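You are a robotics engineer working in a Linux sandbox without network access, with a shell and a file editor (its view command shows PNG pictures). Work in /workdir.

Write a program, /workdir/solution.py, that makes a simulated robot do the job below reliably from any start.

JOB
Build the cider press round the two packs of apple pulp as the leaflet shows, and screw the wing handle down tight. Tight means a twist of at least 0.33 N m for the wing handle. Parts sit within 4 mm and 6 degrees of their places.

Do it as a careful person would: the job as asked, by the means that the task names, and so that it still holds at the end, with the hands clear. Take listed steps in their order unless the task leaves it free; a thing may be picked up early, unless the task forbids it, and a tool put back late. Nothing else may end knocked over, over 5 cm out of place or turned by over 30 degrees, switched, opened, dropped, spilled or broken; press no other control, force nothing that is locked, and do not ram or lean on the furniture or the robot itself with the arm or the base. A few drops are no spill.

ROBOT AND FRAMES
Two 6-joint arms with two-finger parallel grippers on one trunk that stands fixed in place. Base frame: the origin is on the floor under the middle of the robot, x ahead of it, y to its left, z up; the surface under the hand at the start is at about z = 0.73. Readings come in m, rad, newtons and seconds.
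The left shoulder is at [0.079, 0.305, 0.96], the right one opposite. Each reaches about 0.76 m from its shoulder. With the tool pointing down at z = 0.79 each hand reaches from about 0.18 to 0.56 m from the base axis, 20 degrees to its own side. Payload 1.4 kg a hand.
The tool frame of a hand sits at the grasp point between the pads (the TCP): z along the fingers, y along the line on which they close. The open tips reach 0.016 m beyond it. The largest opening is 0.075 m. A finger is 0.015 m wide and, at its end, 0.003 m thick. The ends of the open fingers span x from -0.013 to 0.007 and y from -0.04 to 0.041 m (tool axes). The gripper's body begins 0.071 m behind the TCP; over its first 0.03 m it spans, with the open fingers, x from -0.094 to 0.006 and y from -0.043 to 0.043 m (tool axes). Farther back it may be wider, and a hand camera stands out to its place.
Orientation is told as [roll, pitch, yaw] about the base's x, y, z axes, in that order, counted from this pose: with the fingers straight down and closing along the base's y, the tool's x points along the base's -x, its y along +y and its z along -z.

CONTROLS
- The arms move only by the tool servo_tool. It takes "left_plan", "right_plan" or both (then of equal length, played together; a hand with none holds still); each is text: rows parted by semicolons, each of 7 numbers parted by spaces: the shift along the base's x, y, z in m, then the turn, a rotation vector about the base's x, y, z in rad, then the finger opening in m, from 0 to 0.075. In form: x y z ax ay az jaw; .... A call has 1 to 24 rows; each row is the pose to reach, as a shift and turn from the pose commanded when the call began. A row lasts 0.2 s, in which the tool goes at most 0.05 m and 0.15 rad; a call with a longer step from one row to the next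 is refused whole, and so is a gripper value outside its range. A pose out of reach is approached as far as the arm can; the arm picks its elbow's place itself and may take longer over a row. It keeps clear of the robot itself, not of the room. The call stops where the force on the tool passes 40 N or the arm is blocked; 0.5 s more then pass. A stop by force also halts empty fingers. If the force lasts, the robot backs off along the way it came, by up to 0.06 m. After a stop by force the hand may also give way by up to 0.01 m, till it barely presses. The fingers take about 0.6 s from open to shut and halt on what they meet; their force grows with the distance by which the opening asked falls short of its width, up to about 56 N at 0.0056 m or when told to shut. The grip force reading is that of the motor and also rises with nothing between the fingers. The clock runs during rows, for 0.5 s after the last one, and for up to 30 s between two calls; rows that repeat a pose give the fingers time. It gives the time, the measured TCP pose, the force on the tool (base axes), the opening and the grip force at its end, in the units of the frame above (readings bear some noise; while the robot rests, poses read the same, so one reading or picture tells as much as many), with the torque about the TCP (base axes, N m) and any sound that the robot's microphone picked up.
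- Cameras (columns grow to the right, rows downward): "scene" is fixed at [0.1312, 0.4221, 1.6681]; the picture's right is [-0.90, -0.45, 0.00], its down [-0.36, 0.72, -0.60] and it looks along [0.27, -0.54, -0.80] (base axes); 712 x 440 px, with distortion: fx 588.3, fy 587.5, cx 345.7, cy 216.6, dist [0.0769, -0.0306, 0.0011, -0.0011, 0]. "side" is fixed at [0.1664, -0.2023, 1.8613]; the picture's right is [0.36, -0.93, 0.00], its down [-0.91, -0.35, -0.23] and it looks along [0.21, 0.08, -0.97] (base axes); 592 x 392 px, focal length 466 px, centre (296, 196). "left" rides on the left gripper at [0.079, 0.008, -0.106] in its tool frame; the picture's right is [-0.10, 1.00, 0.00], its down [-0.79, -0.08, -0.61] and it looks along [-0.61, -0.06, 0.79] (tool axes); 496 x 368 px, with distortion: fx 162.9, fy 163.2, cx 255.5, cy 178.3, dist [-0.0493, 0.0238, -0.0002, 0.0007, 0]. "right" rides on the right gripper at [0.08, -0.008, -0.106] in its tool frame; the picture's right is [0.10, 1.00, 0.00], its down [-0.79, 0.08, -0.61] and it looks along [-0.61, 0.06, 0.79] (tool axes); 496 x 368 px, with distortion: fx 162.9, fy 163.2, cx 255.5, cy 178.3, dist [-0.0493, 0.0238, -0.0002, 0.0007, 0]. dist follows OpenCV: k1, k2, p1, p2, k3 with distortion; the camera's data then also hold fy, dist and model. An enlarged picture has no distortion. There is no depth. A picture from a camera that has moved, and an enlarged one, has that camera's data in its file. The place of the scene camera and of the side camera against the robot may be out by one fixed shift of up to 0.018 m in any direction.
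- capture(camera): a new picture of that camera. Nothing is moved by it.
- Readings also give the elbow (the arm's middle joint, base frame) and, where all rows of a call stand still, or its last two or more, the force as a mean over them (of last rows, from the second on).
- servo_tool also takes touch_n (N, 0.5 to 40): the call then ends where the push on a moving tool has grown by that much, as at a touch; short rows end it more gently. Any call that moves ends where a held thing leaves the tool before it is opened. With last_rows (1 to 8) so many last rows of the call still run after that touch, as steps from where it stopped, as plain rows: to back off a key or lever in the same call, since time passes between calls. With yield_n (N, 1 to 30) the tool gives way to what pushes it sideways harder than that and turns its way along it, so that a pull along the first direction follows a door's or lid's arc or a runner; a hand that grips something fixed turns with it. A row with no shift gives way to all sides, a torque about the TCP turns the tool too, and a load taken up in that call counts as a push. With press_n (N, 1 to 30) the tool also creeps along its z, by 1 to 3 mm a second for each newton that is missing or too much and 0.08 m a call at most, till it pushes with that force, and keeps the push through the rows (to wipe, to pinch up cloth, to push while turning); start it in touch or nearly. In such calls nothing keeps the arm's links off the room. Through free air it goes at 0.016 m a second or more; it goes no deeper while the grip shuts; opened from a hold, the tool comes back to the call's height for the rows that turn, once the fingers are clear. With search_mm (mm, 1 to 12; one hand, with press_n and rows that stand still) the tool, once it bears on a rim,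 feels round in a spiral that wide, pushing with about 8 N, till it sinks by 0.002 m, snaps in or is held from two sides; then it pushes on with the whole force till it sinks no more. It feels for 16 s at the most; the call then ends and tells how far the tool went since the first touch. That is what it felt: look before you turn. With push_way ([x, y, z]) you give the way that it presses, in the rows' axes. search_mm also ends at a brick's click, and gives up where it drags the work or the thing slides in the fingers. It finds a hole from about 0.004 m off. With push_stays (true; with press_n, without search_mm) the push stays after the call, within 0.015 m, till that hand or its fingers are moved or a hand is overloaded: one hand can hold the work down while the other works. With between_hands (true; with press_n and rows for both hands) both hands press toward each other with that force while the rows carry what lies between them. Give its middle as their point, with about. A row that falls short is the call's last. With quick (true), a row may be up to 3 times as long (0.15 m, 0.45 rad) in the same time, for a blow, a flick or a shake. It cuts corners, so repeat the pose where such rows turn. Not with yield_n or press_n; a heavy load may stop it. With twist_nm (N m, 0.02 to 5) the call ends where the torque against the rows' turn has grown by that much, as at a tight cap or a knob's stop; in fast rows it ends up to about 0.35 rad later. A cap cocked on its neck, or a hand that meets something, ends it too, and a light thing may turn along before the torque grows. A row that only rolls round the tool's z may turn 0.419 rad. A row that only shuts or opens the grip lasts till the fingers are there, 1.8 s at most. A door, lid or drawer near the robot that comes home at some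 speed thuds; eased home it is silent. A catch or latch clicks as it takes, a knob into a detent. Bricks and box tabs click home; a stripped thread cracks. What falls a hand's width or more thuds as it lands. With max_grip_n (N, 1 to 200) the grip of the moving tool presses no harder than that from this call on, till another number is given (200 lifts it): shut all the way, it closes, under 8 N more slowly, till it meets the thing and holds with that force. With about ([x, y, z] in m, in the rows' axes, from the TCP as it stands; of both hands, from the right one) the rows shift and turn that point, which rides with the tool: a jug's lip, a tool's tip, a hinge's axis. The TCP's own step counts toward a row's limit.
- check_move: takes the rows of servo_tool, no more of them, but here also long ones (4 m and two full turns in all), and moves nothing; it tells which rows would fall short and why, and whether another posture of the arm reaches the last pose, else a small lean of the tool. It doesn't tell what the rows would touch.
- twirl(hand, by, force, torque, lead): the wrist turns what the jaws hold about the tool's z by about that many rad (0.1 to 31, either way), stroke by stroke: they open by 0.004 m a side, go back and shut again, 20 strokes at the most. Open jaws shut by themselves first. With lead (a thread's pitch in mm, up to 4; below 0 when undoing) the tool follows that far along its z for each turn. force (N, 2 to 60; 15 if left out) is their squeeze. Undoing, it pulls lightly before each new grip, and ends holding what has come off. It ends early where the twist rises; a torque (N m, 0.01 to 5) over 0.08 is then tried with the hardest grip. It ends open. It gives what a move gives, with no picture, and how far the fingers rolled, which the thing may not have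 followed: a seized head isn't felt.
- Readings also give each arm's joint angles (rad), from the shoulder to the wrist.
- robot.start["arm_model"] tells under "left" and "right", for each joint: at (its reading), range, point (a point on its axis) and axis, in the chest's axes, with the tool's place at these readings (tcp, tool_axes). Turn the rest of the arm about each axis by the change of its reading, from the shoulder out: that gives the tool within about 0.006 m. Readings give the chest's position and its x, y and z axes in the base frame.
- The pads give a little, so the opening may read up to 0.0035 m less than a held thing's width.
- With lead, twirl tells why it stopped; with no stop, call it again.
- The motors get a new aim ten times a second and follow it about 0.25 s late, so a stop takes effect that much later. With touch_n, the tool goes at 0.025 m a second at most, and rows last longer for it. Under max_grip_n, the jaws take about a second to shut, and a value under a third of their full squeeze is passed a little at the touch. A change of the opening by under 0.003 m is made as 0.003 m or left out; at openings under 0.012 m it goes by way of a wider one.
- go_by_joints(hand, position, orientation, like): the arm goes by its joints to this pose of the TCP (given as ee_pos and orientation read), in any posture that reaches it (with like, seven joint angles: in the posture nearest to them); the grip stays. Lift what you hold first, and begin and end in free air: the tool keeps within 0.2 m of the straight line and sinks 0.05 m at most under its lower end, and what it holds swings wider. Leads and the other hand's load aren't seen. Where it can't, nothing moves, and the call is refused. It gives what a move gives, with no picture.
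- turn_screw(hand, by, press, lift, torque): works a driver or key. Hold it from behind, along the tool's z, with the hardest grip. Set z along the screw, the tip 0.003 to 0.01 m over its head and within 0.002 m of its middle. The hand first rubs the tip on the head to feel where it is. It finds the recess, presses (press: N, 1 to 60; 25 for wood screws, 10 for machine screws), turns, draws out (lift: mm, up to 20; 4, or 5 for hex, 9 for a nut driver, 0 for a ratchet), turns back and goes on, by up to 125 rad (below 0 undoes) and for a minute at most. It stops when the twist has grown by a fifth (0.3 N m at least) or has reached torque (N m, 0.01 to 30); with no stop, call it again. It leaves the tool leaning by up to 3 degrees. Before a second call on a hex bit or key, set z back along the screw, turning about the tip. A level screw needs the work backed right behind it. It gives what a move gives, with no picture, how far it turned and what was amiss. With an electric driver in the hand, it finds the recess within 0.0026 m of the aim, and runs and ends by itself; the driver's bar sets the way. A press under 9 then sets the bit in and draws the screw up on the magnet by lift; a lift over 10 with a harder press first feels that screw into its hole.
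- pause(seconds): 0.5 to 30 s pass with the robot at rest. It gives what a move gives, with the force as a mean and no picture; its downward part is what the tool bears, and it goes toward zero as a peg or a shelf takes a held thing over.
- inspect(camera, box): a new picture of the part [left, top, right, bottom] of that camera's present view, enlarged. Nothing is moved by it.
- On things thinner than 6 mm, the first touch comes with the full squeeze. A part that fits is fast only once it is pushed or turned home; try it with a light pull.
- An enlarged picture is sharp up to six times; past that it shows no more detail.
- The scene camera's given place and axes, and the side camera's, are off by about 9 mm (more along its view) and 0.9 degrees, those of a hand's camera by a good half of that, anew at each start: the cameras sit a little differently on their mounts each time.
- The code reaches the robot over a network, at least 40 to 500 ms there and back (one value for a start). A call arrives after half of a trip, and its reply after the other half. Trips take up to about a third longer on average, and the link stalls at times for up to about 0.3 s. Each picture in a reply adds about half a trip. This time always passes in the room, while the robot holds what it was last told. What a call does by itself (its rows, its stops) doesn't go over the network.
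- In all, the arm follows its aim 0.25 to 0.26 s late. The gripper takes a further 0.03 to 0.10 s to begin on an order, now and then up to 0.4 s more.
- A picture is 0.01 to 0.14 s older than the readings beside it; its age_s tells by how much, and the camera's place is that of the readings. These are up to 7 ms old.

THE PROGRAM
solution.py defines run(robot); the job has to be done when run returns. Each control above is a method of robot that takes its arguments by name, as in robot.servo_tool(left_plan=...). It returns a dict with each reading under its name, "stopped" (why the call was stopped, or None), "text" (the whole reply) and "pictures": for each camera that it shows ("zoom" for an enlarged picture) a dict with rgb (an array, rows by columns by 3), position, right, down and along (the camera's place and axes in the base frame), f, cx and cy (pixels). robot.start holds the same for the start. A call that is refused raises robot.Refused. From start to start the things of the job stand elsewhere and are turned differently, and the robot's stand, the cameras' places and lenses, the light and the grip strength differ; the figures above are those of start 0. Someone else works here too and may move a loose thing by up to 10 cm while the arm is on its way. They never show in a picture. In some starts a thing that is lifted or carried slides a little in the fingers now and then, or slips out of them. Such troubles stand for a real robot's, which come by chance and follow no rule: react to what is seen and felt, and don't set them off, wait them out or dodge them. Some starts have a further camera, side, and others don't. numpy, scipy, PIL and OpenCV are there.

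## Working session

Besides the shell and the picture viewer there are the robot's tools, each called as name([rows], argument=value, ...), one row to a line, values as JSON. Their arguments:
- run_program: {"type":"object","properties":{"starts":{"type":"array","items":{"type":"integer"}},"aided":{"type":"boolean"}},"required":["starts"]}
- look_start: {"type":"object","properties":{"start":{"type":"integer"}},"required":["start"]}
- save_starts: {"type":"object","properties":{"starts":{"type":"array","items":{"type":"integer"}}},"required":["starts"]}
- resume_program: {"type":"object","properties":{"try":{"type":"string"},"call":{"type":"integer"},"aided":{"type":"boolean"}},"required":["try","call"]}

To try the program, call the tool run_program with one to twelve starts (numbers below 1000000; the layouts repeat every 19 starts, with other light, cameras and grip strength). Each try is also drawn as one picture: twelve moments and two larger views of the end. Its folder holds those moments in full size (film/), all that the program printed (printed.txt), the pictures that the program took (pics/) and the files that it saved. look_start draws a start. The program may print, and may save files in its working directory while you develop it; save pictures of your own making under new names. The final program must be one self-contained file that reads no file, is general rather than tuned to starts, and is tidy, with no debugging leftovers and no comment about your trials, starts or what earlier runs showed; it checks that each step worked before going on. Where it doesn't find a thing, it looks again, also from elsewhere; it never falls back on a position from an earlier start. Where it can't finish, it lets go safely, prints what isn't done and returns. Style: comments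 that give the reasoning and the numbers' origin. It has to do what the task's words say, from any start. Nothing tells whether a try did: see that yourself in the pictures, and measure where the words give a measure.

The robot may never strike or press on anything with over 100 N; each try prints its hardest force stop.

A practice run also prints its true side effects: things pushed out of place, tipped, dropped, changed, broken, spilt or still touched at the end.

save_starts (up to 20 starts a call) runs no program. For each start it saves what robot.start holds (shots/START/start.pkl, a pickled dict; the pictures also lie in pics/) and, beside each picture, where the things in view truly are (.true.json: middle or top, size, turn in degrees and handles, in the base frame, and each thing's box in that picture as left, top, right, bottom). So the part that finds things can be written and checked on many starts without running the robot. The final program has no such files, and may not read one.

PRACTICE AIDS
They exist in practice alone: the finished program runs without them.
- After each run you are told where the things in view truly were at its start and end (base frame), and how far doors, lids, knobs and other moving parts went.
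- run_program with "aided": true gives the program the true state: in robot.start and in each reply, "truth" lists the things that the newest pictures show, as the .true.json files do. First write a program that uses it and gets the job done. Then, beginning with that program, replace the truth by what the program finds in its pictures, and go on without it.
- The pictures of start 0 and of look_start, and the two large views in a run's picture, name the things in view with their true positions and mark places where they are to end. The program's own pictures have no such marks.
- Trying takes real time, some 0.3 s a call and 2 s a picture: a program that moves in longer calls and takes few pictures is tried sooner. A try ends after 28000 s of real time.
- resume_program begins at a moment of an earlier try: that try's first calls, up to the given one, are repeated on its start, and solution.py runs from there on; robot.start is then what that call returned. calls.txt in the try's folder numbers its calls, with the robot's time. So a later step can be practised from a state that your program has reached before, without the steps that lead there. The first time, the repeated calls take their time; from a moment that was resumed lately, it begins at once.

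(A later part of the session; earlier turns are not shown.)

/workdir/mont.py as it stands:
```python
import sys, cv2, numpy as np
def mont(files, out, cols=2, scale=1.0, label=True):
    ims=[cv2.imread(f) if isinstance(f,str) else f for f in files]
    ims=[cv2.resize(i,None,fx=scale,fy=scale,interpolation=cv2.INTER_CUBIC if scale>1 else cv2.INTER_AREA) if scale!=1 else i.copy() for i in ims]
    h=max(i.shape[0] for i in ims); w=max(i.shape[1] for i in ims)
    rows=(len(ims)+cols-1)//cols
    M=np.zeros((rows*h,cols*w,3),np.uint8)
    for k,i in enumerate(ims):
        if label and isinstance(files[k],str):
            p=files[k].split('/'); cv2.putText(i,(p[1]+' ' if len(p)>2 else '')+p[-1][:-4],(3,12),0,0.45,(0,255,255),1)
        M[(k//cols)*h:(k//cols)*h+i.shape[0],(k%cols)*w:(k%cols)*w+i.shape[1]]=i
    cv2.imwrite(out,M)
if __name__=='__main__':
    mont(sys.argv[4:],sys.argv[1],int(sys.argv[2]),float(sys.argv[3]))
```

```bash
cd /workdir; for s in 20 21 25 28 32; do echo "== $s"; ./lg 027_start$s '^[0-9]+ crank' | tail -7; done
```

```text
== 20
739 crank 468 lag -12 force 2.0 dr -1.2 dz -0.0 F [-3.2  2.6 -1.3]
740 crank 483 lag 9 force 2.4 dr -3.5 dz 0.2 F [-1.8  3.4  0.6]
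741 crank 496 lag 12 force 2.8 dr -3.0 dz 0.5 F [0.2 3.7 2.3]
742 crank 503 lag 18 force 3.5 dr -2.4 dz 0.9 F [1.1 4.7 1.8]
743 crank 503 lag 24 force 4.4 dr -2.2 dz 0.8 F [3.2 6.5 3.6]
744 crank 504 lag 25 force 5.2 dr -2.3 dz 1.0 F [2.5 7.3 2.1]
745 crank 507 lag 22 force 6.0 dr -2.5 dz 0.8 F [-0.9  6.7  1.5]
== 21
868 crank 466 lag 3 force 3.1 dr -0.2 dz 1.8 F [0.6 4.5 3. ]
869 crank 491 lag 0 force 3.1 dr -2.1 dz 1.3 F [-0.9  3.5  2.1]
870 crank 509 lag 7 force 3.3 dr -4.2 dz 0.9 F [-0.8  5.5  1.5]
871 crank 515 lag 19 force 3.9 dr -6.1 dz 1.8 F [-0.1  6.9  0.9]
872 crank 520 lag 21 force 4.7 dr -8.3 dz 2.1 F [0.2 7.  0.6]
873 crank 523 lag 22 force 5.5 dr -8.4 dz 1.7 F [-0.4  7.2  1.1]
874 crank 525 lag 23 force 6.3 dr -9.6 dz 2.0 F [0.1 8.9 0.5]
== 25
818 crank 457 lag 13 force 4.1 dr -3.1 dz 3.6 F [0.6 5.2 2.6]
819 crank 479 lag 3 force 4.2 dr -4.0 dz 3.2 F [-0.7  4.2  3.7]
820 crank 512 lag -8 force 4.0 dr -3.6 dz 0.9 F [-3.7  7.8  3.8]
821 crank 534 lag 3 force 4.1 dr -7.3 dz 1.6 F [-2.3  4.4  1.7]
822 crank 538 lag 21 force 4.8 dr -9.8 dz 2.6 F [-1.4  8.8  1. ]
823 crank 539 lag 24 force 5.7 dr -10.4 dz 2.4 F [0.5 7.4 0.7]
824 crank 542 lag 23 force 6.6 dr -11.0 dz 2.8 F [-0.1  8.7  1.6]
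== 28
742 crank 469 lag 4 force 3.8 dr -2.9 dz 1.9 F [-0.4  3.7  2.6]
743 crank 504 lag -9 force 3.5 dr -2.5 dz -0.7 F [-0.9  2.8  2.6]
744 crank 529 lag -1 force 3.5 dr -3.9 dz 0.0 F [-0.8  2.6  1.5]
745 crank 539 lag 15 force 4.1 dr -8.1 dz 1.2 F [-3.1  7.   1.2]
746 crank 542 lag 22 force 4.9 dr -8.4 dz 1.5 F [-2.2  6.9  1.1]
747 crank 545 lag 22 force 5.8 dr -9.1 dz 1.2 F [0.1 8.4 1.5]
748 crank 547 lag 22 force 6.6 dr -9.4 dz 1.2 F [-0.5  7.3  0.9]
== 32
728 crank 464 lag 5 force 3.2 dr -0.6 dz 0.2 F [0.4 4.  2.9]
729 crank 492 lag -4 force 3.0 dr -0.8 dz -1.1 F [0.2 3.4 2.2]
730 crank 503 lag 15 force 3.5 dr -3.7 dz -0.5 F [0.3 6.  2.3]
731 crank 507 lag 21 force 4.3 dr -6.0 dz -0.3 F [0.3 5.9 0.5]
732 crank 509 lag 23 force 5.1 dr -7.6 dz -0.2 F [0.7 6.7 0.4]
733 crank 511 lag 23 force 5.9 dr -8.1 dz -0.2 F [0.  8.  0.6]
734 crank 513 lag 23 force 6.7 dr -8.8 dz -0.2 F [0.2 8.4 1.9]
```

```bash
cd /workdir; for s in 24 29 30 31; do echo "== $s"; W=175 ./lg 027_start$s 'PLAN|TROUBLE|>>|REVISED|False|NOT' | tail -7; done; echo == 27;  W=175 ./lg 027_start27 'PLAN plate|TROUBLE' | head -12
```

```text
== 24
148 in hand [ 2.   0.6 -0.4] [ 1.48 -1.46 -2.84] REVISED [0.45 0.03] e58 o12 d1 c1.1
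162 PLAN stave -22 right w11 z106: [0.44 0.26] e22 o22 d0 c0.0 > [ 0.52 -0.04] e22 o22 d5 c0.3 SEAT 1s
178 in hand [-2.9 -0.  -1.5] [ 0.03 -0.59 -0.21] REVISED [ 0.52 -0.04] e23 o22 d9 c0.5
179    >> servo_tool stopped in row 6 (right hand): the held thing left the tool; the commanded pose is now the measured one ['stopped in row 6 (right hand): the held thing le
179 TROUBLE the right arm was stopped: stopped in row 6 (right hand): the held thing left the tool; the commanded pose is now the measured one held True gap 0.0 at [0.457 0.23
201 TROUBLE over: found anew moved [ -72.3  119.4 -176. ] up [ 1.   -0.01 -0.  ]
201 TROUBLE, giving up Traceback (most recent call last):
== 29
 56 PLAN pack 0 right w37 z84: [ 0.4  -0.01] e82 o22 d0 c0.0 > [ 0.57 -0.27] e82 o22 d5 c2.2 SEAT 6s
 72    >> servo_tool stopped in row 8 (right hand): the held thing left the tool; the commanded pose is now the measured one ['stopped in row 8 (right hand): the held thing le
 72 TROUBLE the right arm was stopped: stopped in row 8 (right hand): the held thing left the tool; the commanded pose is now the measured one held True gap 0.0 at [ 0.496 -0.
103 TROUBLE over: found anew moved [  14.6   38.8 -108.8] up [-0.98 -0.19 -0.05]
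103 TROUBLE, giving up Traceback (most recent call last):
== 30
334 lower to 0 False off [14.4 -0.8 13.3] [-0.3  -3.19  0.4 ] F [-0.3  0.5  3.6] aim-read [-18.8   3.3 -27.6] gap 40.8 t 548.3
340 TROUBLE over: same moved [  2.2   0.7 -13.6] up [ 0.03 -0.    1.  ]
340 PLAN stave -67 right w11 z106: [0.47 0.23] e22 o22 d0 c0.0 > [ 0.57 -0.08] e22 o22 d9 c0.9 SEAT 1s
355 TROUBLE the stave has shifted too far in the fingers held True gap 10.1 at [0.466 0.233 0.83 ] t 579.3
364 lower to 0 False off [ -6.1 -12.1  20.5] [-2.74  2.16  1.18] F [ 0.1 -0.8  6.9] aim-read [ -9.3 -13.9 -53. ] gap 10.1 t 594.5
382 TROUBLE over: found anew moved [-73.6  -7.5 -86.6] up [1.   0.01 0.  ]
382 TROUBLE, giving up Traceback (most recent call last):
== 31
489 in hand [ 4.2 -0.1  4.7] [ 0.22 -0.89 -0.32] REVISED [0.45 0.21] e53 o22 d1 c0.1
512 TROUBLE the hoop is not where it was put held False gap 28.5 at [0.454 0.143 0.877] t 739.0
514 TROUBLE over: same moved [ 0.  0. -0.] up [ 0.   -0.01  1.  ]
514 PLAN hoop 0 left w5 z32: [0.45 0.08] e7 o22 d0 c0.0 > [0.45 0.08] e7 o22 d1 c0.1 SEAT 0s
527 TROUBLE no free way for the left arm held True gap 5.5 at [0.454 0.141 0.906] t 757.6
527 TROUBLE, giving up other exception occurred:
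    r=_rec(self,arm,thing); log('TROUBLE over:','same' if r is thing else 'found anew','moved',mm(r.middle-apply(was,r.shape.middle)),'up',np.round(r.T[2,:3],2)); return r
== 27
515 PLAN plate 0 right w59 z28: [ 0.45 -0.55] e36 o15 d0 c0.5 > [ 0.54 -0.2 ] e37 o15 d12 c1.4 SEAT 1s
520 TROUBLE the plate is not where it was held False gap 74.9 at [ 0.458 -0.548  0.757] t 776.8
531 TROUBLE over: found anew moved [54.2 14.9 -0.1] up [ 0.03 -0.01  1.  ]
531 PLAN plate 0 right w59 z28: [ 0.51 -0.53] e43 o15 d0 c0.6 > [ 0.54 -0.2 ] e45 o15 d12 c2.2 SEAT 0s
560 PLAN plate 180 right w15 z28: [ 0.44 -0.46] e89 o21 d0 c0.3 > [ 0.48 -0.19] e89 o21 d12 c1.6 SEAT 1s
561 TROUBLE no free way for the right arm held False gap 38.0 at [ 0.441 -0.437  0.756] t 828.0
562 TROUBLE over: same moved [-0.7 -1.1 -1.2] up [-0.01 -0.    1.  ]
562 PLAN plate 180 right w15 z28: [ 0.44 -0.42] e74 o21 d0 c0.7 > [ 0.49 -0.23] e74 o21 d12 c1.3 SEAT 1s
562 TROUBLE no free way for the right arm held False gap 38.0 at [ 0.44  -0.438  0.755] t 828.0
563 TROUBLE over: same moved [-0.3  1.   0.9] up [0.01 0.01 1.  ]
563 PLAN plate 180 right w15 z28: [ 0.44 -0.46] e89 o21 d0 c0.3 > [ 0.48 -0.19] e89 o21 d12 c1.6 SEAT 1s
563 TROUBLE no free way for the right arm held False gap 38.0 at [ 0.44  -0.437  0.756] t 828.0
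```

```bash
cd /workdir; ls runs/027_start24/film | tail -4; python3 mont.py /tmp/m.png 2 0.9 $(for s in 24 29 30 31; do ls runs/027_start$s/film/* | tail -2 | head -1; done); sed -n '/^162 PLAN/,/^179 TROUBLE/p' runs/027_start24/log.txt | cut -c1-170; grep -B9 '^486 TROUBLE' runs/027_start25/log.txt | cut -c1-170;  sed -n '/^ 56 PLAN/,/^ 72 TROUBLE/p' runs/027_start29/log.txt | cut -c1-170 | tail -7
```

```text
08_270s.png
09_320s.png
10_412s.png
11_465s.png
162 PLAN stave -22 right w11 z106: [0.44 0.26] e22 o22 d0 c0.0 > [ 0.52 -0.04] e22 o22 d5 c0.3 SEAT 1s
167   see 167 right stave q0.64 n23 s0 [ 0.1 -0.3  0.1] [-0.13 -0.11 -0.28] 
170   see 170 right stave q0.62 n22 s1 [-0.1 -0.1 -0.5] [-0.04 -0.04 -0.95] 
171   see 171 left stave q0.71 n28 s2 [ 0.6 -0.6  0.4] [-0.04  0.16  0.36] 
177 taken gap 10.0 width 11.0 F [ 1.2  1.8 -0.8] aim-read [0.6 2.2 9.4] grip 57.8
178   see 178 right stave q0.71 n22 s0 [-0.4  0.1  0.2] [-0.4   0.21  0.07] 
178 in hand [-2.9 -0.  -1.5] [ 0.03 -0.59 -0.21] REVISED [ 0.52 -0.04] e23 o22 d9 c0.5
178    off [ 233.7 -201.2    6.9] [ 0.11  0.09 28.04] F [ 1.2  1.8 -0.8] aim-read [0.6 2.2 9.4] gap 10.0 t 393.6
179    >> servo_tool stopped in row 6 (right hand): the held thing left the tool; the commanded pose is now the measured one ['stopped in row 6 (right hand): the held thi
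179 TROUBLE the right arm was stopped: stopped in row 6 (right hand): the held thing left the tool; the commanded pose is now the measured one held True gap 0.0 at [0.457
471   see 471 right stave q0.78 n26 s1 [-0.9  0.2  1. ] [-0.36 -0.15  0.49] 
472   see 472 left pan q0.67 n27 s2 [ 0.5 -0.6  0.9] [-0.02 -0.04 -0.18] 
472   see 472 left stave q0.64 n23 s2 [ 0.8  0.7 -1.5] [-0.06  0.16  0.02] 
472 SEATED stave [-0.2  0.1 -0.4] [-0.18  0.01  0.42] t 724.5
472 CHECKPOINT
472 PLAN hoop 0 left w5 z32: [ 0.56 -0.02] e52 o22 d0 c0.8 > [0.55 0.26] e52 o22 d5 c0.4 SEAT 0s
476   see 476 left hoop q0.65 n80 s2 [ 0.9 -0.5  0.5] [-0.1  -0.52  0.42] 
480   see 480 left hoop q0.63 n79 s0 [ 0.1 -0.8  0.4] [-0.05 -0.13  0.01] 
486    >> servo_tool stopped in row 9 (left hand): the held thing left the tool; the commanded pose is now the measured one ['stopped in row 9 (left hand): the held thing
486 TROUBLE the left arm was stopped: stopped in row 9 (left hand): the held thing left the tool; the commanded pose is now the measured one held True gap 0.0 at [ 0.574 
 69 taken gap 37.1 width 37.0 F [-2.5 -3.2 -3.3] aim-read [-0.8  0.3  9.2] grip 58.3
 70   see 70 scene pack q0.72 n32 s1 [-1.6 -2.9 -0.5] [-0.61  0.22  0.23] 
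 71   see 71 right pack q0.68 n26 s0 [ 0.1  0.9 -0. ] [-0.07 -0.01  0.03] 
 71 in hand [ 0.2 -0.4  1.7] [ 0.21 -0.57 -0.17] 
 71    off [-192.8  233.    10.7] [  7.07 -16.05 148.97] F [-2.5 -3.2 -3.3] aim-read [-0.8  0.3  9.2] gap 37.1 t 154.0
 72    >> servo_tool stopped in row 8 (right hand): the held thing left the tool; the commanded pose is now the measured one ['stopped in row 8 (right hand): the held thi
 72 TROUBLE the right arm was stopped: stopped in row 8 (right hand): the held thing left the tool; the commanded pose is now the measured one held True gap 0.0 at [ 0.49
```

View /tmp/m.png

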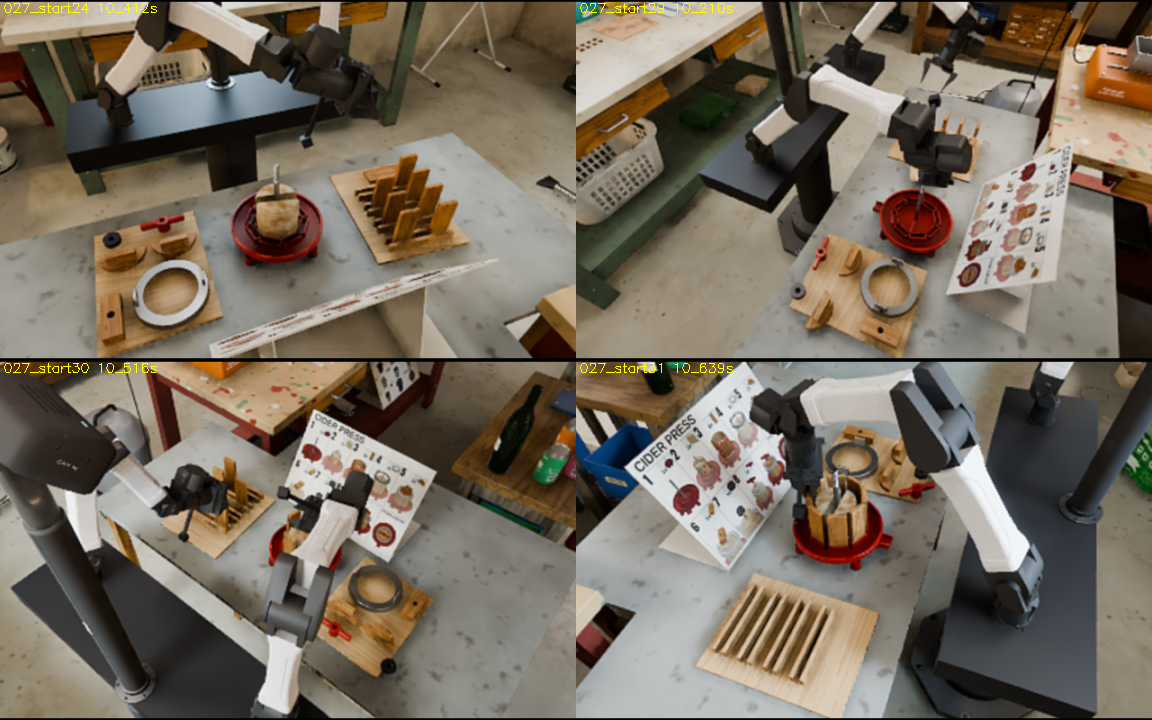

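```bash
cd /workdir; awk '$1>=296 && $1<=365' runs/027_start30/log.txt | grep -v ' pan q' | cut -c1-150 | tail -42; echo; awk '$1>=500 && $1<=514' runs/027_start31/log.txt | cut -c1-150 | tail -22
```

```text
302   see 302 scene stave q0.24 n16 s1 [-0.5  0.2  0.2] [0.08 0.44 0.06] BAD
303   see 303 left rack q0.67 n92 s2 [-0.4 -0.1 -0.3] [ 0.07  0.05 -0.02] 
303   see 303 left stave q0.60 n18 s0 [-3.6 -0.1  0.2] [-0.03  2.43 -1.06] 
304   see 304 right rack q0.74 n123 s0 [ 0. -0. -0.] [-0.02 -0.01 -0.01] 
304   see 304 right stave q0.57 n15 s4 [-1.5  0.5  0.6] [0.17 1.83 0.72] 
305   see 305 scene rack q0.78 n95 s0 [0. 0. 0.] [ 0.01  0.02 -0.02] 
305   see 305 scene stave q0.71 n17 s3 [-0.5 -0.1 -0.3] [0.06 0.19 0.15] 
305 in hand [-3.2 -0.  -0.2] [-0.53  4.96 -0.18] REVISED [0.46 0.24] e32 o21 d1 c1.3
305    off [ 0.7 -1.1 16.4] [0.06 4.21 0.1 ] F [-0.2 -1.5  6.9] aim-read [-21.6   4.4 -29.3] gap 40.8 t 508.7
309 lower from off [13.8 -2.6 15.2] [-0.53 -3.07  0.35] F [-5.3  0.9  9.1] aim-read [-24.2   0.6 -33.3] gap 40.8 t 516.3
313 lower to 0 False off [15.2 -2.4 14.8] [-0.45 -3.52  0.26] F [-6.8  0.4 10.7] aim-read [-25.2  -0.3 -36.8] gap 40.8 t 523.6
319   see 319 left rack q0.60 n91 s2 [-0.1 -0.9 -0.9] [-0.1   0.03 -0.06] 
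319   see 319 left stave q0.49 n16 s4 [-5.4 -0.3 -2. ] [-0.2   2.58 -0.15] 
320   see 320 right rack q0.75 n130 s4 [ 0.6 -0.2  0. ] [-0.    0.01 -0.  ] 
320   see 320 right stave q0.28 n16 s0 [0.1 0.3 0.2] [-0.   -0.   -0.18] BAD
321   see 321 scene rack q0.78 n92 s3 [ 0.5 -0.1  0.2] [ 0.    0.02 -0.  ] 
321   see 321 scene stave q0.28 n16 s0 [0.3 0.2 0. ] [-0.03 -0.43 -0.03] BAD
322   see 322 left rack q0.65 n89 s1 [-0.  -0.1 -0.2] [-0.    0.09 -0.02] 
322   see 322 left stave q0.50 n17 s0 [ 0.  -0.1 -0. ] [-0.23 -0.28 -1.98] 
323   see 323 right rack q0.75 n125 s2 [ 0.4 -0.1 -0. ] [ 0.01  0.02 -0.  ] 
323   see 323 right stave q0.30 n15 s1 [-0.6  0.3  0.4] [ 0.1   0.77 -0.5 ] BAD
324   see 324 scene rack q0.78 n92 s3 [ 0.4 -0.1  0.2] [ 0.    0.03 -0.01] 
324   see 324 scene stave q0.37 n16 s10 [-3.8  0.6  1. ] [ 0.23  3.27 -0.56] BAD
325   see 325 side rack q0.70 n56 s3 [ 0.5  0.  -0.1] [-0.    0.01  0.01] 
325   see 325 side stave q0.65 n13 s4 [-1.3  0.2  0.5] [0.02 2.55 1.24] 
325 TROUBLE the stave is not in the fingers as it was held True gap 40.8 at [0.472 0.235 0.809] t 530.1
330 lower from off [ 4.6 -1.7 13.7] [-0.24 -1.23 -0.02] F [-1.  -0.4  4. ] aim-read [-12.5   1.9 -19.5] gap 40.8 t 540.3
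334 lower to 0 False off [14.4 -0.8 13.3] [-0.3  -3.19  0.4 ] F [-0.3  0.5  3.6] aim-read [-18.8   3.3 -27.6] gap 40.8 t 548.3
339   see 339 right stave q0.45 n28 s2 [-2.2  0.6  0.3] [ 0.19  1.89 -0.38] 
340   see 340 side stave q0.55 n16 s1 [-0.3 -0.3  0.6] [ 0.04 -0.12 -0.03] 
340 TROUBLE over: same moved [  2.2   0.7 -13.6] up [ 0.03 -0.    1.  ]
340 PLAN stave -67 right w11 z106: [0.47 0.23] e22 o22 d0 c0.0 > [ 0.57 -0.08] e22 o22 d9 c0.9 SEAT 1s
344   see 344 right stave q0.44 n20 s1 [1.7 0.8 0. ] [ 0.14 -0.32  0.82] 
345   see 345 scene stave q0.41 n28 s3 [ 0.6 -1.   0.2] [-0.09 -0.37 -0.05] 
347   see 347 right stave q0.37 n20 s2 [1.8 0.7 0.2] [0.   0.04 1.15] BAD
348   see 348 side stave q0.53 n12 s0 [-0.4  0.4 -0. ] [-0.   -0.06 -0.57] 
349   see 349 scene stave q0.44 n23 s2 [0.5 0.3 0. ] [ 0.18 -0.29  0.11] 
354 taken gap 10.1 width 11.0 F [ 0.6  0.8 -0.2] aim-read [0.1 2.  9.7] grip 49.7
355   see 355 right stave q0.65 n22 s2 [1.1 1.3 2.2] [ 0.27 -0.54  0.62] 
355 TROUBLE the stave has shifted too far in the fingers held True gap 10.1 at [0.466 0.233 0.83 ] t 579.3
360 lower from off [-4.2 -6.1 21.3] [-1.51  1.3   0.65] F [ 1.2 -0.7  5.6] aim-read [ -8.7 -10.1 -45. ] gap 10.1 t 586.6
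364 lower to 0 False off [ -6.1 -12.1  20.5] [-2.74  2.16  1.18] F [ 0.1 -0.8  6.9] aim-read [ -9.3 -13.9 -53. ] gap 10.1 t 594.5

500 lower to 8 True off [-0.5 -0.8  8. ] [-0.01 -0.13  0.13] F [-0.7 -0.1  0. ] aim-read [ 5.6 -2.6  3.5] gap 5.5 t 731.2
500 lower from off [-0.5 -0.8  8. ] [-0.01 -0.13  0.13] F [-0.7 -0.1  0. ] aim-read [ 5.6 -2.6  3.5] gap 5.5 t 731.2
502 lower to 0 True off [-0.8 -0.9 -0.5] [-0.01 -0.13  0.12] F [ 1.2  0.1 -0.6] aim-read [ 5.9 -3.1  4.1] gap 5.5 t 734.0
506   see 506 right pan q0.73 n40 s0 [-0. -0. -0.] [ 0.01 -0.07 -0.05] 
506   see 506 right hoop q0.62 n80 s3 [ 0.1  1.6 -2.4] [-0.66  0.31 -0.21] 
507   see 507 scene pan q0.74 n20 s0 [-0.1  0.  -0.1] [0. 0. 0.] 
507   see 507 scene hoop q0.25 n53 s1 [-0.  -0.3  0.3] [0.01 0.17 0.01] BAD
508   see 508 side pan q0.68 n25 s3 [-0.1  0.6 -0. ] [-0.03 -0.   -0.02] 
508   see 508 side hoop q0.36 n24 s1 [-0.1 -0.5  0.4] [-0.04  0.05 -0.11] BAD
509   see 509 right pan q0.72 n41 s1 [ 0.1 -0.3 -0.1] [ 0.02 -0.07  0.  ] 
509   see 509 right hoop q0.62 n80 s0 [ 0.3  0.6 -0.8] [ 0.17 -0.02  0.12] 
510   see 510 scene pan q0.74 n21 s0 [-0.1 -0.1 -0.1] [-0.    0.01  0.  ] 
510   see 510 scene hoop q0.23 n53 s0 [ 0.  -0.2  0.2] [-0.05  0.08 -0.03] BAD
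511   see 511 side pan q0.68 n27 s2 [-0.1  0.4 -0. ] [-0.02 -0.01 -0.03] 
511   see 511 side hoop q0.26 n24 s0 [-0.1  0.1 -0.2] [ 0.01 -0.05  0.  ] BAD
512   see 512 left pan q0.71 n18 s2 [-0.1  1.4 -0.3] [0.08 0.   0.05] 
512   see 512 left hoop q0.22 n80 s1 [ 0.1 -0.   0.4] [ 0.1  -0.05  0.03] BAD
512 TROUBLE the hoop is not where it was put held False gap 28.5 at [0.454 0.143 0.877] t 739.0
514   see 514 right pan q0.72 n41 s1 [ 0.1 -0.2 -0.1] [ 0.02 -0.06 -0.01] 
514   see 514 right hoop q0.62 n80 s0 [ 0.  0. -0.] [-0.02 -0.01  0.02] 
514 TROUBLE over: same moved [ 0.  0. -0.] up [ 0.   -0.01  1.  ]
514 PLAN hoop 0 left w5 z32: [0.45 0.08] e7 o22 d0 c0.0 > [0.45 0.08] e7 o22 d1 c0.1 SEAT 0s
```

```bash
cd /workdir; awk '$1>=268 && $1<=301' runs/027_start30/log.txt | grep -vE ' (pan|rack) q' | cut -c1-150 | tail -24; o=runs/027_start31/ov; o2=runs/027_start30/ov; python3 mont.py /tmp/m.png 3 0.62 $o/0506.jpg $o/0507.jpg $o/0512.jpg $o2/0304.jpg $o2/0305.jpg $o2/0339.jpg
```

```text
268 lower from off [-0.4  1.3 19.8] [0.26 0.19 0.37] F [-1.1  1.1  0.2] aim-read [ 1.6 -0.7  3.5] gap 41.1 t 465.4
271 lower to 10 True off [ 1.7  0.4 10.7] [-0.03 -0.56  0.28] F [-0.4  1.1  2.1] aim-read [ 0.7 -0.3 -4.4] gap 41.1 t 470.7
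271 lower from off [ 1.7  0.4 10.7] [-0.03 -0.56  0.28] F [-0.4  1.1  2.1] aim-read [ 0.7 -0.3 -4.4] gap 41.1 t 470.7
272 lower to 0 True off [1.2 0.4 1.5] [ 0.13 -0.17  0.22] F [-0.4 -0.1  1.1] aim-read [ 0.2 -0.7  0.6] gap 41.1 t 471.9
276   see 276 left stave q0.69 n15 s1 [-0.8 -0.9 -0.7] [ 0.1   0.94 -0.06] 
277   see 277 right stave q0.70 n28 s1 [-0.2 -0.  -0.1] [-0.18 -0.59  0.  ] 
277 SEATED stave [-0.  -0.1 -0.9] [ 0.02 -0.01  0.14] t 476.8
277 CHECKPOINT
277 PLAN stave -67 left w42 z98: [0.62 0.25] e37 o22 d0 c0.0 > [0.46 0.24] e37 o22 d1 c1.3 REST 1s
280   see 280 side stave q0.65 n16 s0 [ 0.5 -0.1  0. ] [0.02 0.14 0.1 ] 
282   see 282 side stave q0.61 n16 s0 [0. 0. 0.] [ 0.   -0.    0.06] 
283   see 283 left stave q0.80 n4 s2 [-0.  -0.3  1.5] [-0.11 -0.03 -0.01] 
289 taken gap 40.8 width 42.0 F [ 0.8 -0.3 -0.9] aim-read [ 3.  -0.3  6.2] grip 50.1
290   see 290 scene stave q0.56 n17 s0 [ 0.8 -0.3 -0.2] [-0.26 -0.77 -0.04] 
291   see 291 left stave q0.39 n9 s0 [-0.7 -0.2  0.8] [-0.12  0.15 -0.03] BAD
291 in hand [-1.9  0.  -0.8] [ 0.18 -1.09 -0.13] 
291    off [164.7   7.6  35.2] [-0.69 -0.34 -0.25] F [ 0.8 -0.3 -0.9] aim-read [ 3.  -0.3  6.2] gap 40.8 t 497.6
293   see 293 left stave q0.38 n19 s0 [-1.7  0.1  0.2] [-0.09  0.64 -0.  ] BAD
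294   see 294 right stave q0.59 n16 s1 [-0.2 -0.2 -0.7] [-0.08 -0.18  0.43] 
295   see 295 scene stave q0.57 n17 s0 [ 0.   0.3 -0.3] [ 0.11 -0.03  0.02] 
295 in hand [-0.3  0.  -0.3] [-0.23 -1.28 -0.42] 
295    off [ 0.6 -1.5 40.8] [-0.34 -0.42  0.34] F [-0.1  0.7  0.9] aim-read [ 1.5  1.5 -0.4] gap 40.8 t 501.8
300   see 300 left stave q0.46 n20 s2 [-4.1  0.3  1.4] [ 0.09  1.67 -0.08] 
301   see 301 right stave q0.31 n14 s0 [-0.1  0.1  0.1] [0.03 0.18 0.02] BAD
```

View /tmp/m.png

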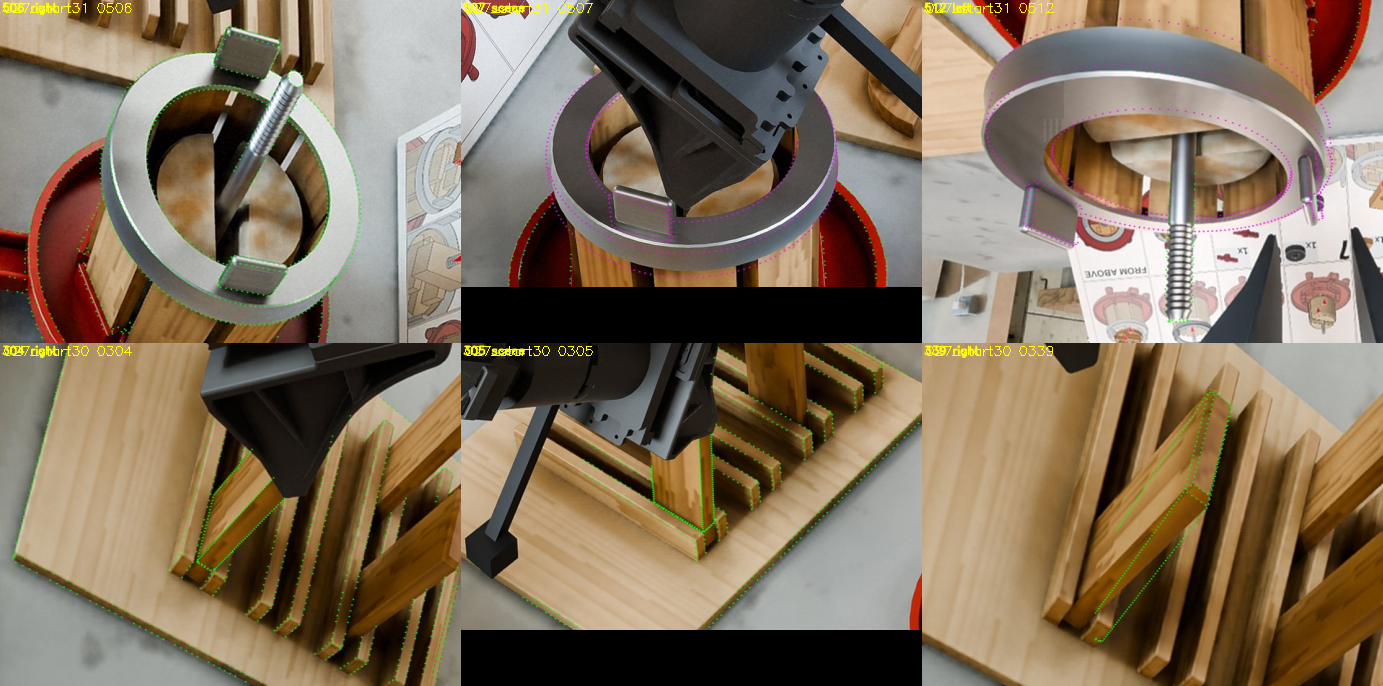

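```bash
cd /workdir && wc -l src/* && cat src/m_work.py
```

```text
   120 src/a_geom.py
    80 src/b_kin.py
   207 src/c_shape.py
    88 src/d_view.py
   229 src/e_parts.py
   111 src/f_belief.py
   203 src/g_arm.py
   132 src/h_sight.py
   184 src/i_cell.py
   149 src/j_route.py
   316 src/k_find.py
   298 src/l_plan.py
   228 src/m_work.py
   147 src/n_wing.py
    32 src/z_job.py
  2524 total


# ------------------------------------------------------------------ handling
WEIGHTS = {"pack": 2.7, "stave": 0.4, "hoop": 2.0, "plate": 0.5, "block": 0.6, "collar": 0.5, "wing": 1.0}    # N


class Worker:
    """Takes, carries and seats parts."""

    def __init__(self, cell, scout):
        self.cell, self.scout, self.width = cell, scout, 0.0

    def shows(self, thing, base, point, enough, wider=False):
        """Measure a thing against `base`; returns whether it shows where it should, or with `wider` near there."""
        for slack in range(1 + wider):
            thing.loosen(slack * spread6(6, 8), shifted(thing.T, thing.middle - thing.T[:3, 3]))
            fits = self.cell.measure(thing, base, point, enough, 3 + slack)
            if fits and 2 * sum(fit.good for fit in fits) >= len(fits) + slack:
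                return True
        return False

    def make_room(self, arm, postures, pts):
        """Have the other arm out of the way of an arm's postures, with its camera on the points."""
        cell, other = self.cell, self.cell.other(arm)
        shun = [(shape, T) for shape, poses in arm.bodies(postures, np.full(len(postures), 0.075)) for T in poses]
        frames = other.stand @ links(other.hand, other.q[None])
        if (other.room(other.q[None], 0.075, shun, 0.03)[0] < 0.03 or shadow(cell, frames, pts)[0] > 0.2
                or sight(cell.cameras[other.hand], frames, pts)[0].min() == 0):
            park(cell, other, pts, shun)

    def set_fingers(self, arm, opening):
        """Change the opening, first drawing the hand away if the fingers would sweep over something."""
        if abs(arm.opening - opening) < 0.002:
            return
        sweep = np.linspace(arm.opening, opening, 4)
        for back, up in ((0, 0), (0, 0.03), (0.03, 0.03), (0, 0.06), (0.05, 0.06), (0.08, 0.1)):
            T = shifted(arm.T, [-back, 0, up])
            q, reserve = arm.solve(T)
            if reserve > 0.02 and arm.room(np.tile(q, (4, 1)), sweep, self.cell.obstacles(arm), 0.006).min() >= 0.006:
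                if up:
                    travel(self.cell, arm, T)
                break
        arm.fingers(opening)

    def holds(self, arm):
        # The pads give by up to 3.5 mm, and packs are lumpy.
        return max(self.width - 0.008, 0.3 * self.width) < arm.opening < self.width + 0.005

    def grasp(self, call):
        """Close the fingers on a part."""
        arm, thing, grip = call.arm, call.station.thing, call.grip
        thing.relabel(call.turn)
        self.set_fingers(arm, call.opening)
        travel(self.cell, arm, shifted(thing.T @ grip, call.off))
        for share, within in ((0.45, 0.002), (0, 0.0012)):
            thing.loosen(spread6([1.5, 1.5, 0.3], [0.3, 0.3, 1.5]), pose(None, thing.middle))
            if not self.shows(thing, arm, grip[:3, 3], within):
                raise Trouble(f"the {thing.name} is not where it was")
            arm.settle(shifted(thing.T @ grip, share * call.off), within)
        self.width = call.width
        arm.fingers(0)
        if not self.holds(arm):
            arm.fingers(call.opening)
            arm.line(shifted(arm.T, call.off))
            raise Trouble(f"the fingers have missed the {thing.name}")

    def take(self, call):
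        cell, arm, thing, grip = self.cell, call.arm, call.station.thing, call.grip
        self.grasp(call)
        # Closing, the pads have centred the part and turned it flat against them.
        thing.attach(arm)
        thing.loosen(spread6([1, 4, 1], [4, 2, 4]), arm.T)
        A, rough = adjoint(inv(grip)), 1 + 1000 * thing.kind.rough
        firm = 1 / spread6([4, 0.4 * rough, 4], [0.6 * rough, 6, 0.6 * rough]) ** 2
        cell.belief.fuse(thing, arm, inv(grip), A.T @ np.diag(firm) @ A)
        arm.held, arm.load = thing, (WEIGHTS[thing.name], apply(thing.local, thing.shape.middle))
        arm.line(shifted(arm.T, call.station.lift), 0.008)

    def in_hand(self, call, base, enough):
        """Measure the held part against `base`; returns the call as it suits the way the part now sits."""
        arm, thing = call.arm, call.arm.held
        # It may have slid between the pads, or turned about the line on which they close.
        thing.loosen(spread6([1.5, 0.1, 1.5], [0.3, 2, 0.3]), arm.T)
        if not (self.holds(arm) and self.shows(thing, base, thing.shape.middle * [1, 1, 0], enough, wider=True)):
            raise Trouble(f"the {thing.name} is not in the fingers as it was")
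        shift, turn = gap(inv(thing.local), call.grip)
        if norm(shift) > 0.003 or norm(turn) > 3 * DEG:
            call = call.station.as_held(arm)
        if call is None:
            raise Trouble(f"the {thing.name} has shifted too far in the fingers")
        return call

    def carry(self, call):
        """Bring the held part over its place."""
        call = self.in_hand(call, call.arm, 0.002)
        travel(self.cell, call.arm, call.tool(call.station.lift))
        return self.in_hand(call, call.station.base, 0.001)

    def lower(self, call, height):
        """Lower the held part to `height` over its place, shaking it a little if it catches; returns if it got there."""
        arm = call.arm
        for radius in (0, 0, 0.0015, 0.003):
            if call.height() < height + 0.002:
                return True
            # The joints' friction holds the hand back by some millimetres, so it is asked to go deeper each time.
            aim = arm.aim_for(call.tool(height * UP)) if call.height() > height + 0.008 else shifted(arm.aim, -0.003 * UP)
            circle = [shifted(aim, radius * rz(a)[:, 0]) for a in np.arange(9) * math.pi / 4] if radius else []
            arm.move([*circle, aim], 0.004)
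        return call.height() < height + 0.002

    def put(self, call):
        """Set the held part down in its place, and let go."""
        arm, thing, seat = call.arm, call.arm.held, call.station.seat
        foot, entry = thing.shape.middle * [1, 1, 0], seat.entry if seat else 0.0
        for _ in range(4):
            arm.settle(call.tool((entry + 0.006) * UP), 0.0012, apply(thing.local, foot))
            call = self.in_hand(call, call.station.base, 0.0005)
            arm.settle(call.tool((entry + 0.004) * UP), 0.0007, apply(thing.local, foot))
            if self.lower(call, max(entry - 0.007, call.drop - 0.001)) and self.lower(call, call.drop - 0.001):
                if seat and seat.name == "wing":
                    self.start_thread(call)
                return self.let_go(call)
            arm.line(call.tool((entry + 0.008) * UP), 0.008)
        raise Trouble(f"the {thing.name} won't go home")

    def start_thread(self, call):
        """Press the held wing handle on the spindle, and turn it by up to a quarter so that the thread takes."""
        arm, hub = call.arm, apply(call.arm.held.local, [0, 0, 0])
        stroke = screwed(arm.T, self.cell.pan.T[:3, 3], np.arange(0, 91, 5) * DEG)
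        q, reserve = arm.solve(stroke)
        free = (reserve > STRETCH) & (arm.room(q, call.opening, self.cell.obstacles(arm), 0.004) > 0.002)
        stroke = stroke[:1 + np.cumprod(free[1:]).sum()]
        for tools in (stroke[:1], stroke):
            arm.move([arm.aim_for(T, -5 * UP, hub) for T in tools], 0.012)
        arm.move([arm.aim_for(arm.T)], 0.004)
        call.off = 0.04 * UP

    def let_go(self, call):
        arm, thing = call.arm, call.arm.held
        # Relieved of the weight, the arm would spring up.
        before = arm.aim_for(arm.T)
        arm.load = 0.0, np.zeros(3)
        arm.move([arm.aim_for(arm.T) @ inv(before) @ arm.aim], 0.008)
        fall = call.height()
        arm.release()
        thing.local = shifted(thing.T, -fall * UP)
        thing.loosen(spread6(1.5, 1.5))
        arm.fingers(call.opening)
        arm.retrim()
        arm.line(shifted(arm.T, call.off), 0.01)

    def seated(self, thing, seat):
        """Whether a part is within the 4 mm and 6 degrees that the job allows, less what the cameras may be out."""
        pan = self.cell.pan
        # The pan stands loose, and may have been nudged.
        pan.loosen(spread6([0.3, 0.3, 0], [0, 0, 0.15]))
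        if not self.shows(thing, pan, thing.shape.middle, 0.0007, wider=True):
            raise Trouble(f"the {thing.name} is not where it was put")
        place = pan.T @ seat.local
        if seat.name in ("collar", "wing"):
            turn = tilt_of(thing.T)
        else:
            turn = min(norm(gap(place @ T, thing.T)[1]) for T in thing.kind.turns)
        return norm(thing.middle - apply(place, thing.shape.middle)) < 0.0038 and turn < 5 * DEG

    def set_down(self, arm):
        """Get rid of the held part at a free place: upright if the grip allows, else just as it is held."""
        cell, thing = self.cell, arm.held
        for up in (None, thing.T[2, :3]):
            calls = [station.as_held(arm) for station in rests(cell, thing, cell.obstacles(), up)]
            for call in sorted(filter(None, calls), key=lambda call: call.cost)[:3]:
                with contextlib.suppress(Trouble):
                    if arm.held and self.holds(arm):
                        travel(cell, arm, call.tool(call.station.lift))
                        arm.settle(call.tool((call.drop + 0.008) * UP), 0.002)
                        self.lower(call, call.drop - 0.001)
                        self.let_go(call)
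            if not (arm.held and self.holds(arm)):
                return
        raise Trouble(f"no free place to set the {thing.name} down")

    def withdraw(self, arm):
        """Raise the hand over all that may stand on the table."""
        up = max(0.04, TABLE_Z + 0.16 - arm.T[2, 3])
        for back in (0, 0.04, 0.08, 0.12):
            with contextlib.suppress(Trouble):
                return travel(self.cell, arm, shifted(arm.T, [-back, 0, up]))

    def recover(self, arm, thing):
        """After a mishap, empty the hand, draw it away and find out where the part is; returns the part."""
        cell = self.cell
        if arm.held and self.holds(arm):
            self.set_down(arm)
        arm.release()
        self.withdraw(arm)
        thing.loosen(spread6(1.5, 1.5))
        if self.shows(thing, cell.pan, thing.shape.middle, 0.002):
            return thing
        # It may be anywhere within 10 cm and more, so the hands keep over that ground.
        spot = np.r_[thing.middle[:2], TABLE_Z]
        cell.forget(thing)
        cell.fixtures.append((box_shape(-0.14, 0.14, -0.14, 0.14, 0, 0.12, step=0.1), pose(None, spot)))
        try:
            return self.scout.find([thing.name], spot)[0]
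        finally:
            del cell.fixtures[-1]

    def fill(self, seat):
        """Bring a part to a seat, by as many legs and tries as it takes; returns the part."""
        cell = self.cell
        things = [t for t in cell.things if t.name == seat.name and not t.fitted]
        for _ in range(8):
            first, second = plan(cell, things, seat)
            arm, thing = first.arm, first.station.thing
            try:
                ends = [first.postures(), second.postures()]
                self.make_room(arm, np.vstack([*ends, np.linspace(ends[0][1], ends[1][1], 6)]), apply(second.T, thing.shape.corners))
                self.take(first)
                self.put(self.carry(second))
                if second.station.seat and self.seated(thing, seat):
                    thing.fitted = True
                    thing.attach(cell.pan)
                    return thing
            except Trouble:
                thing.kind.mistrust(first.grip)
                thing = self.recover(arm, thing)
            things = [thing]
        raise Trouble(f"a {seat.name} could not be fitted")
```

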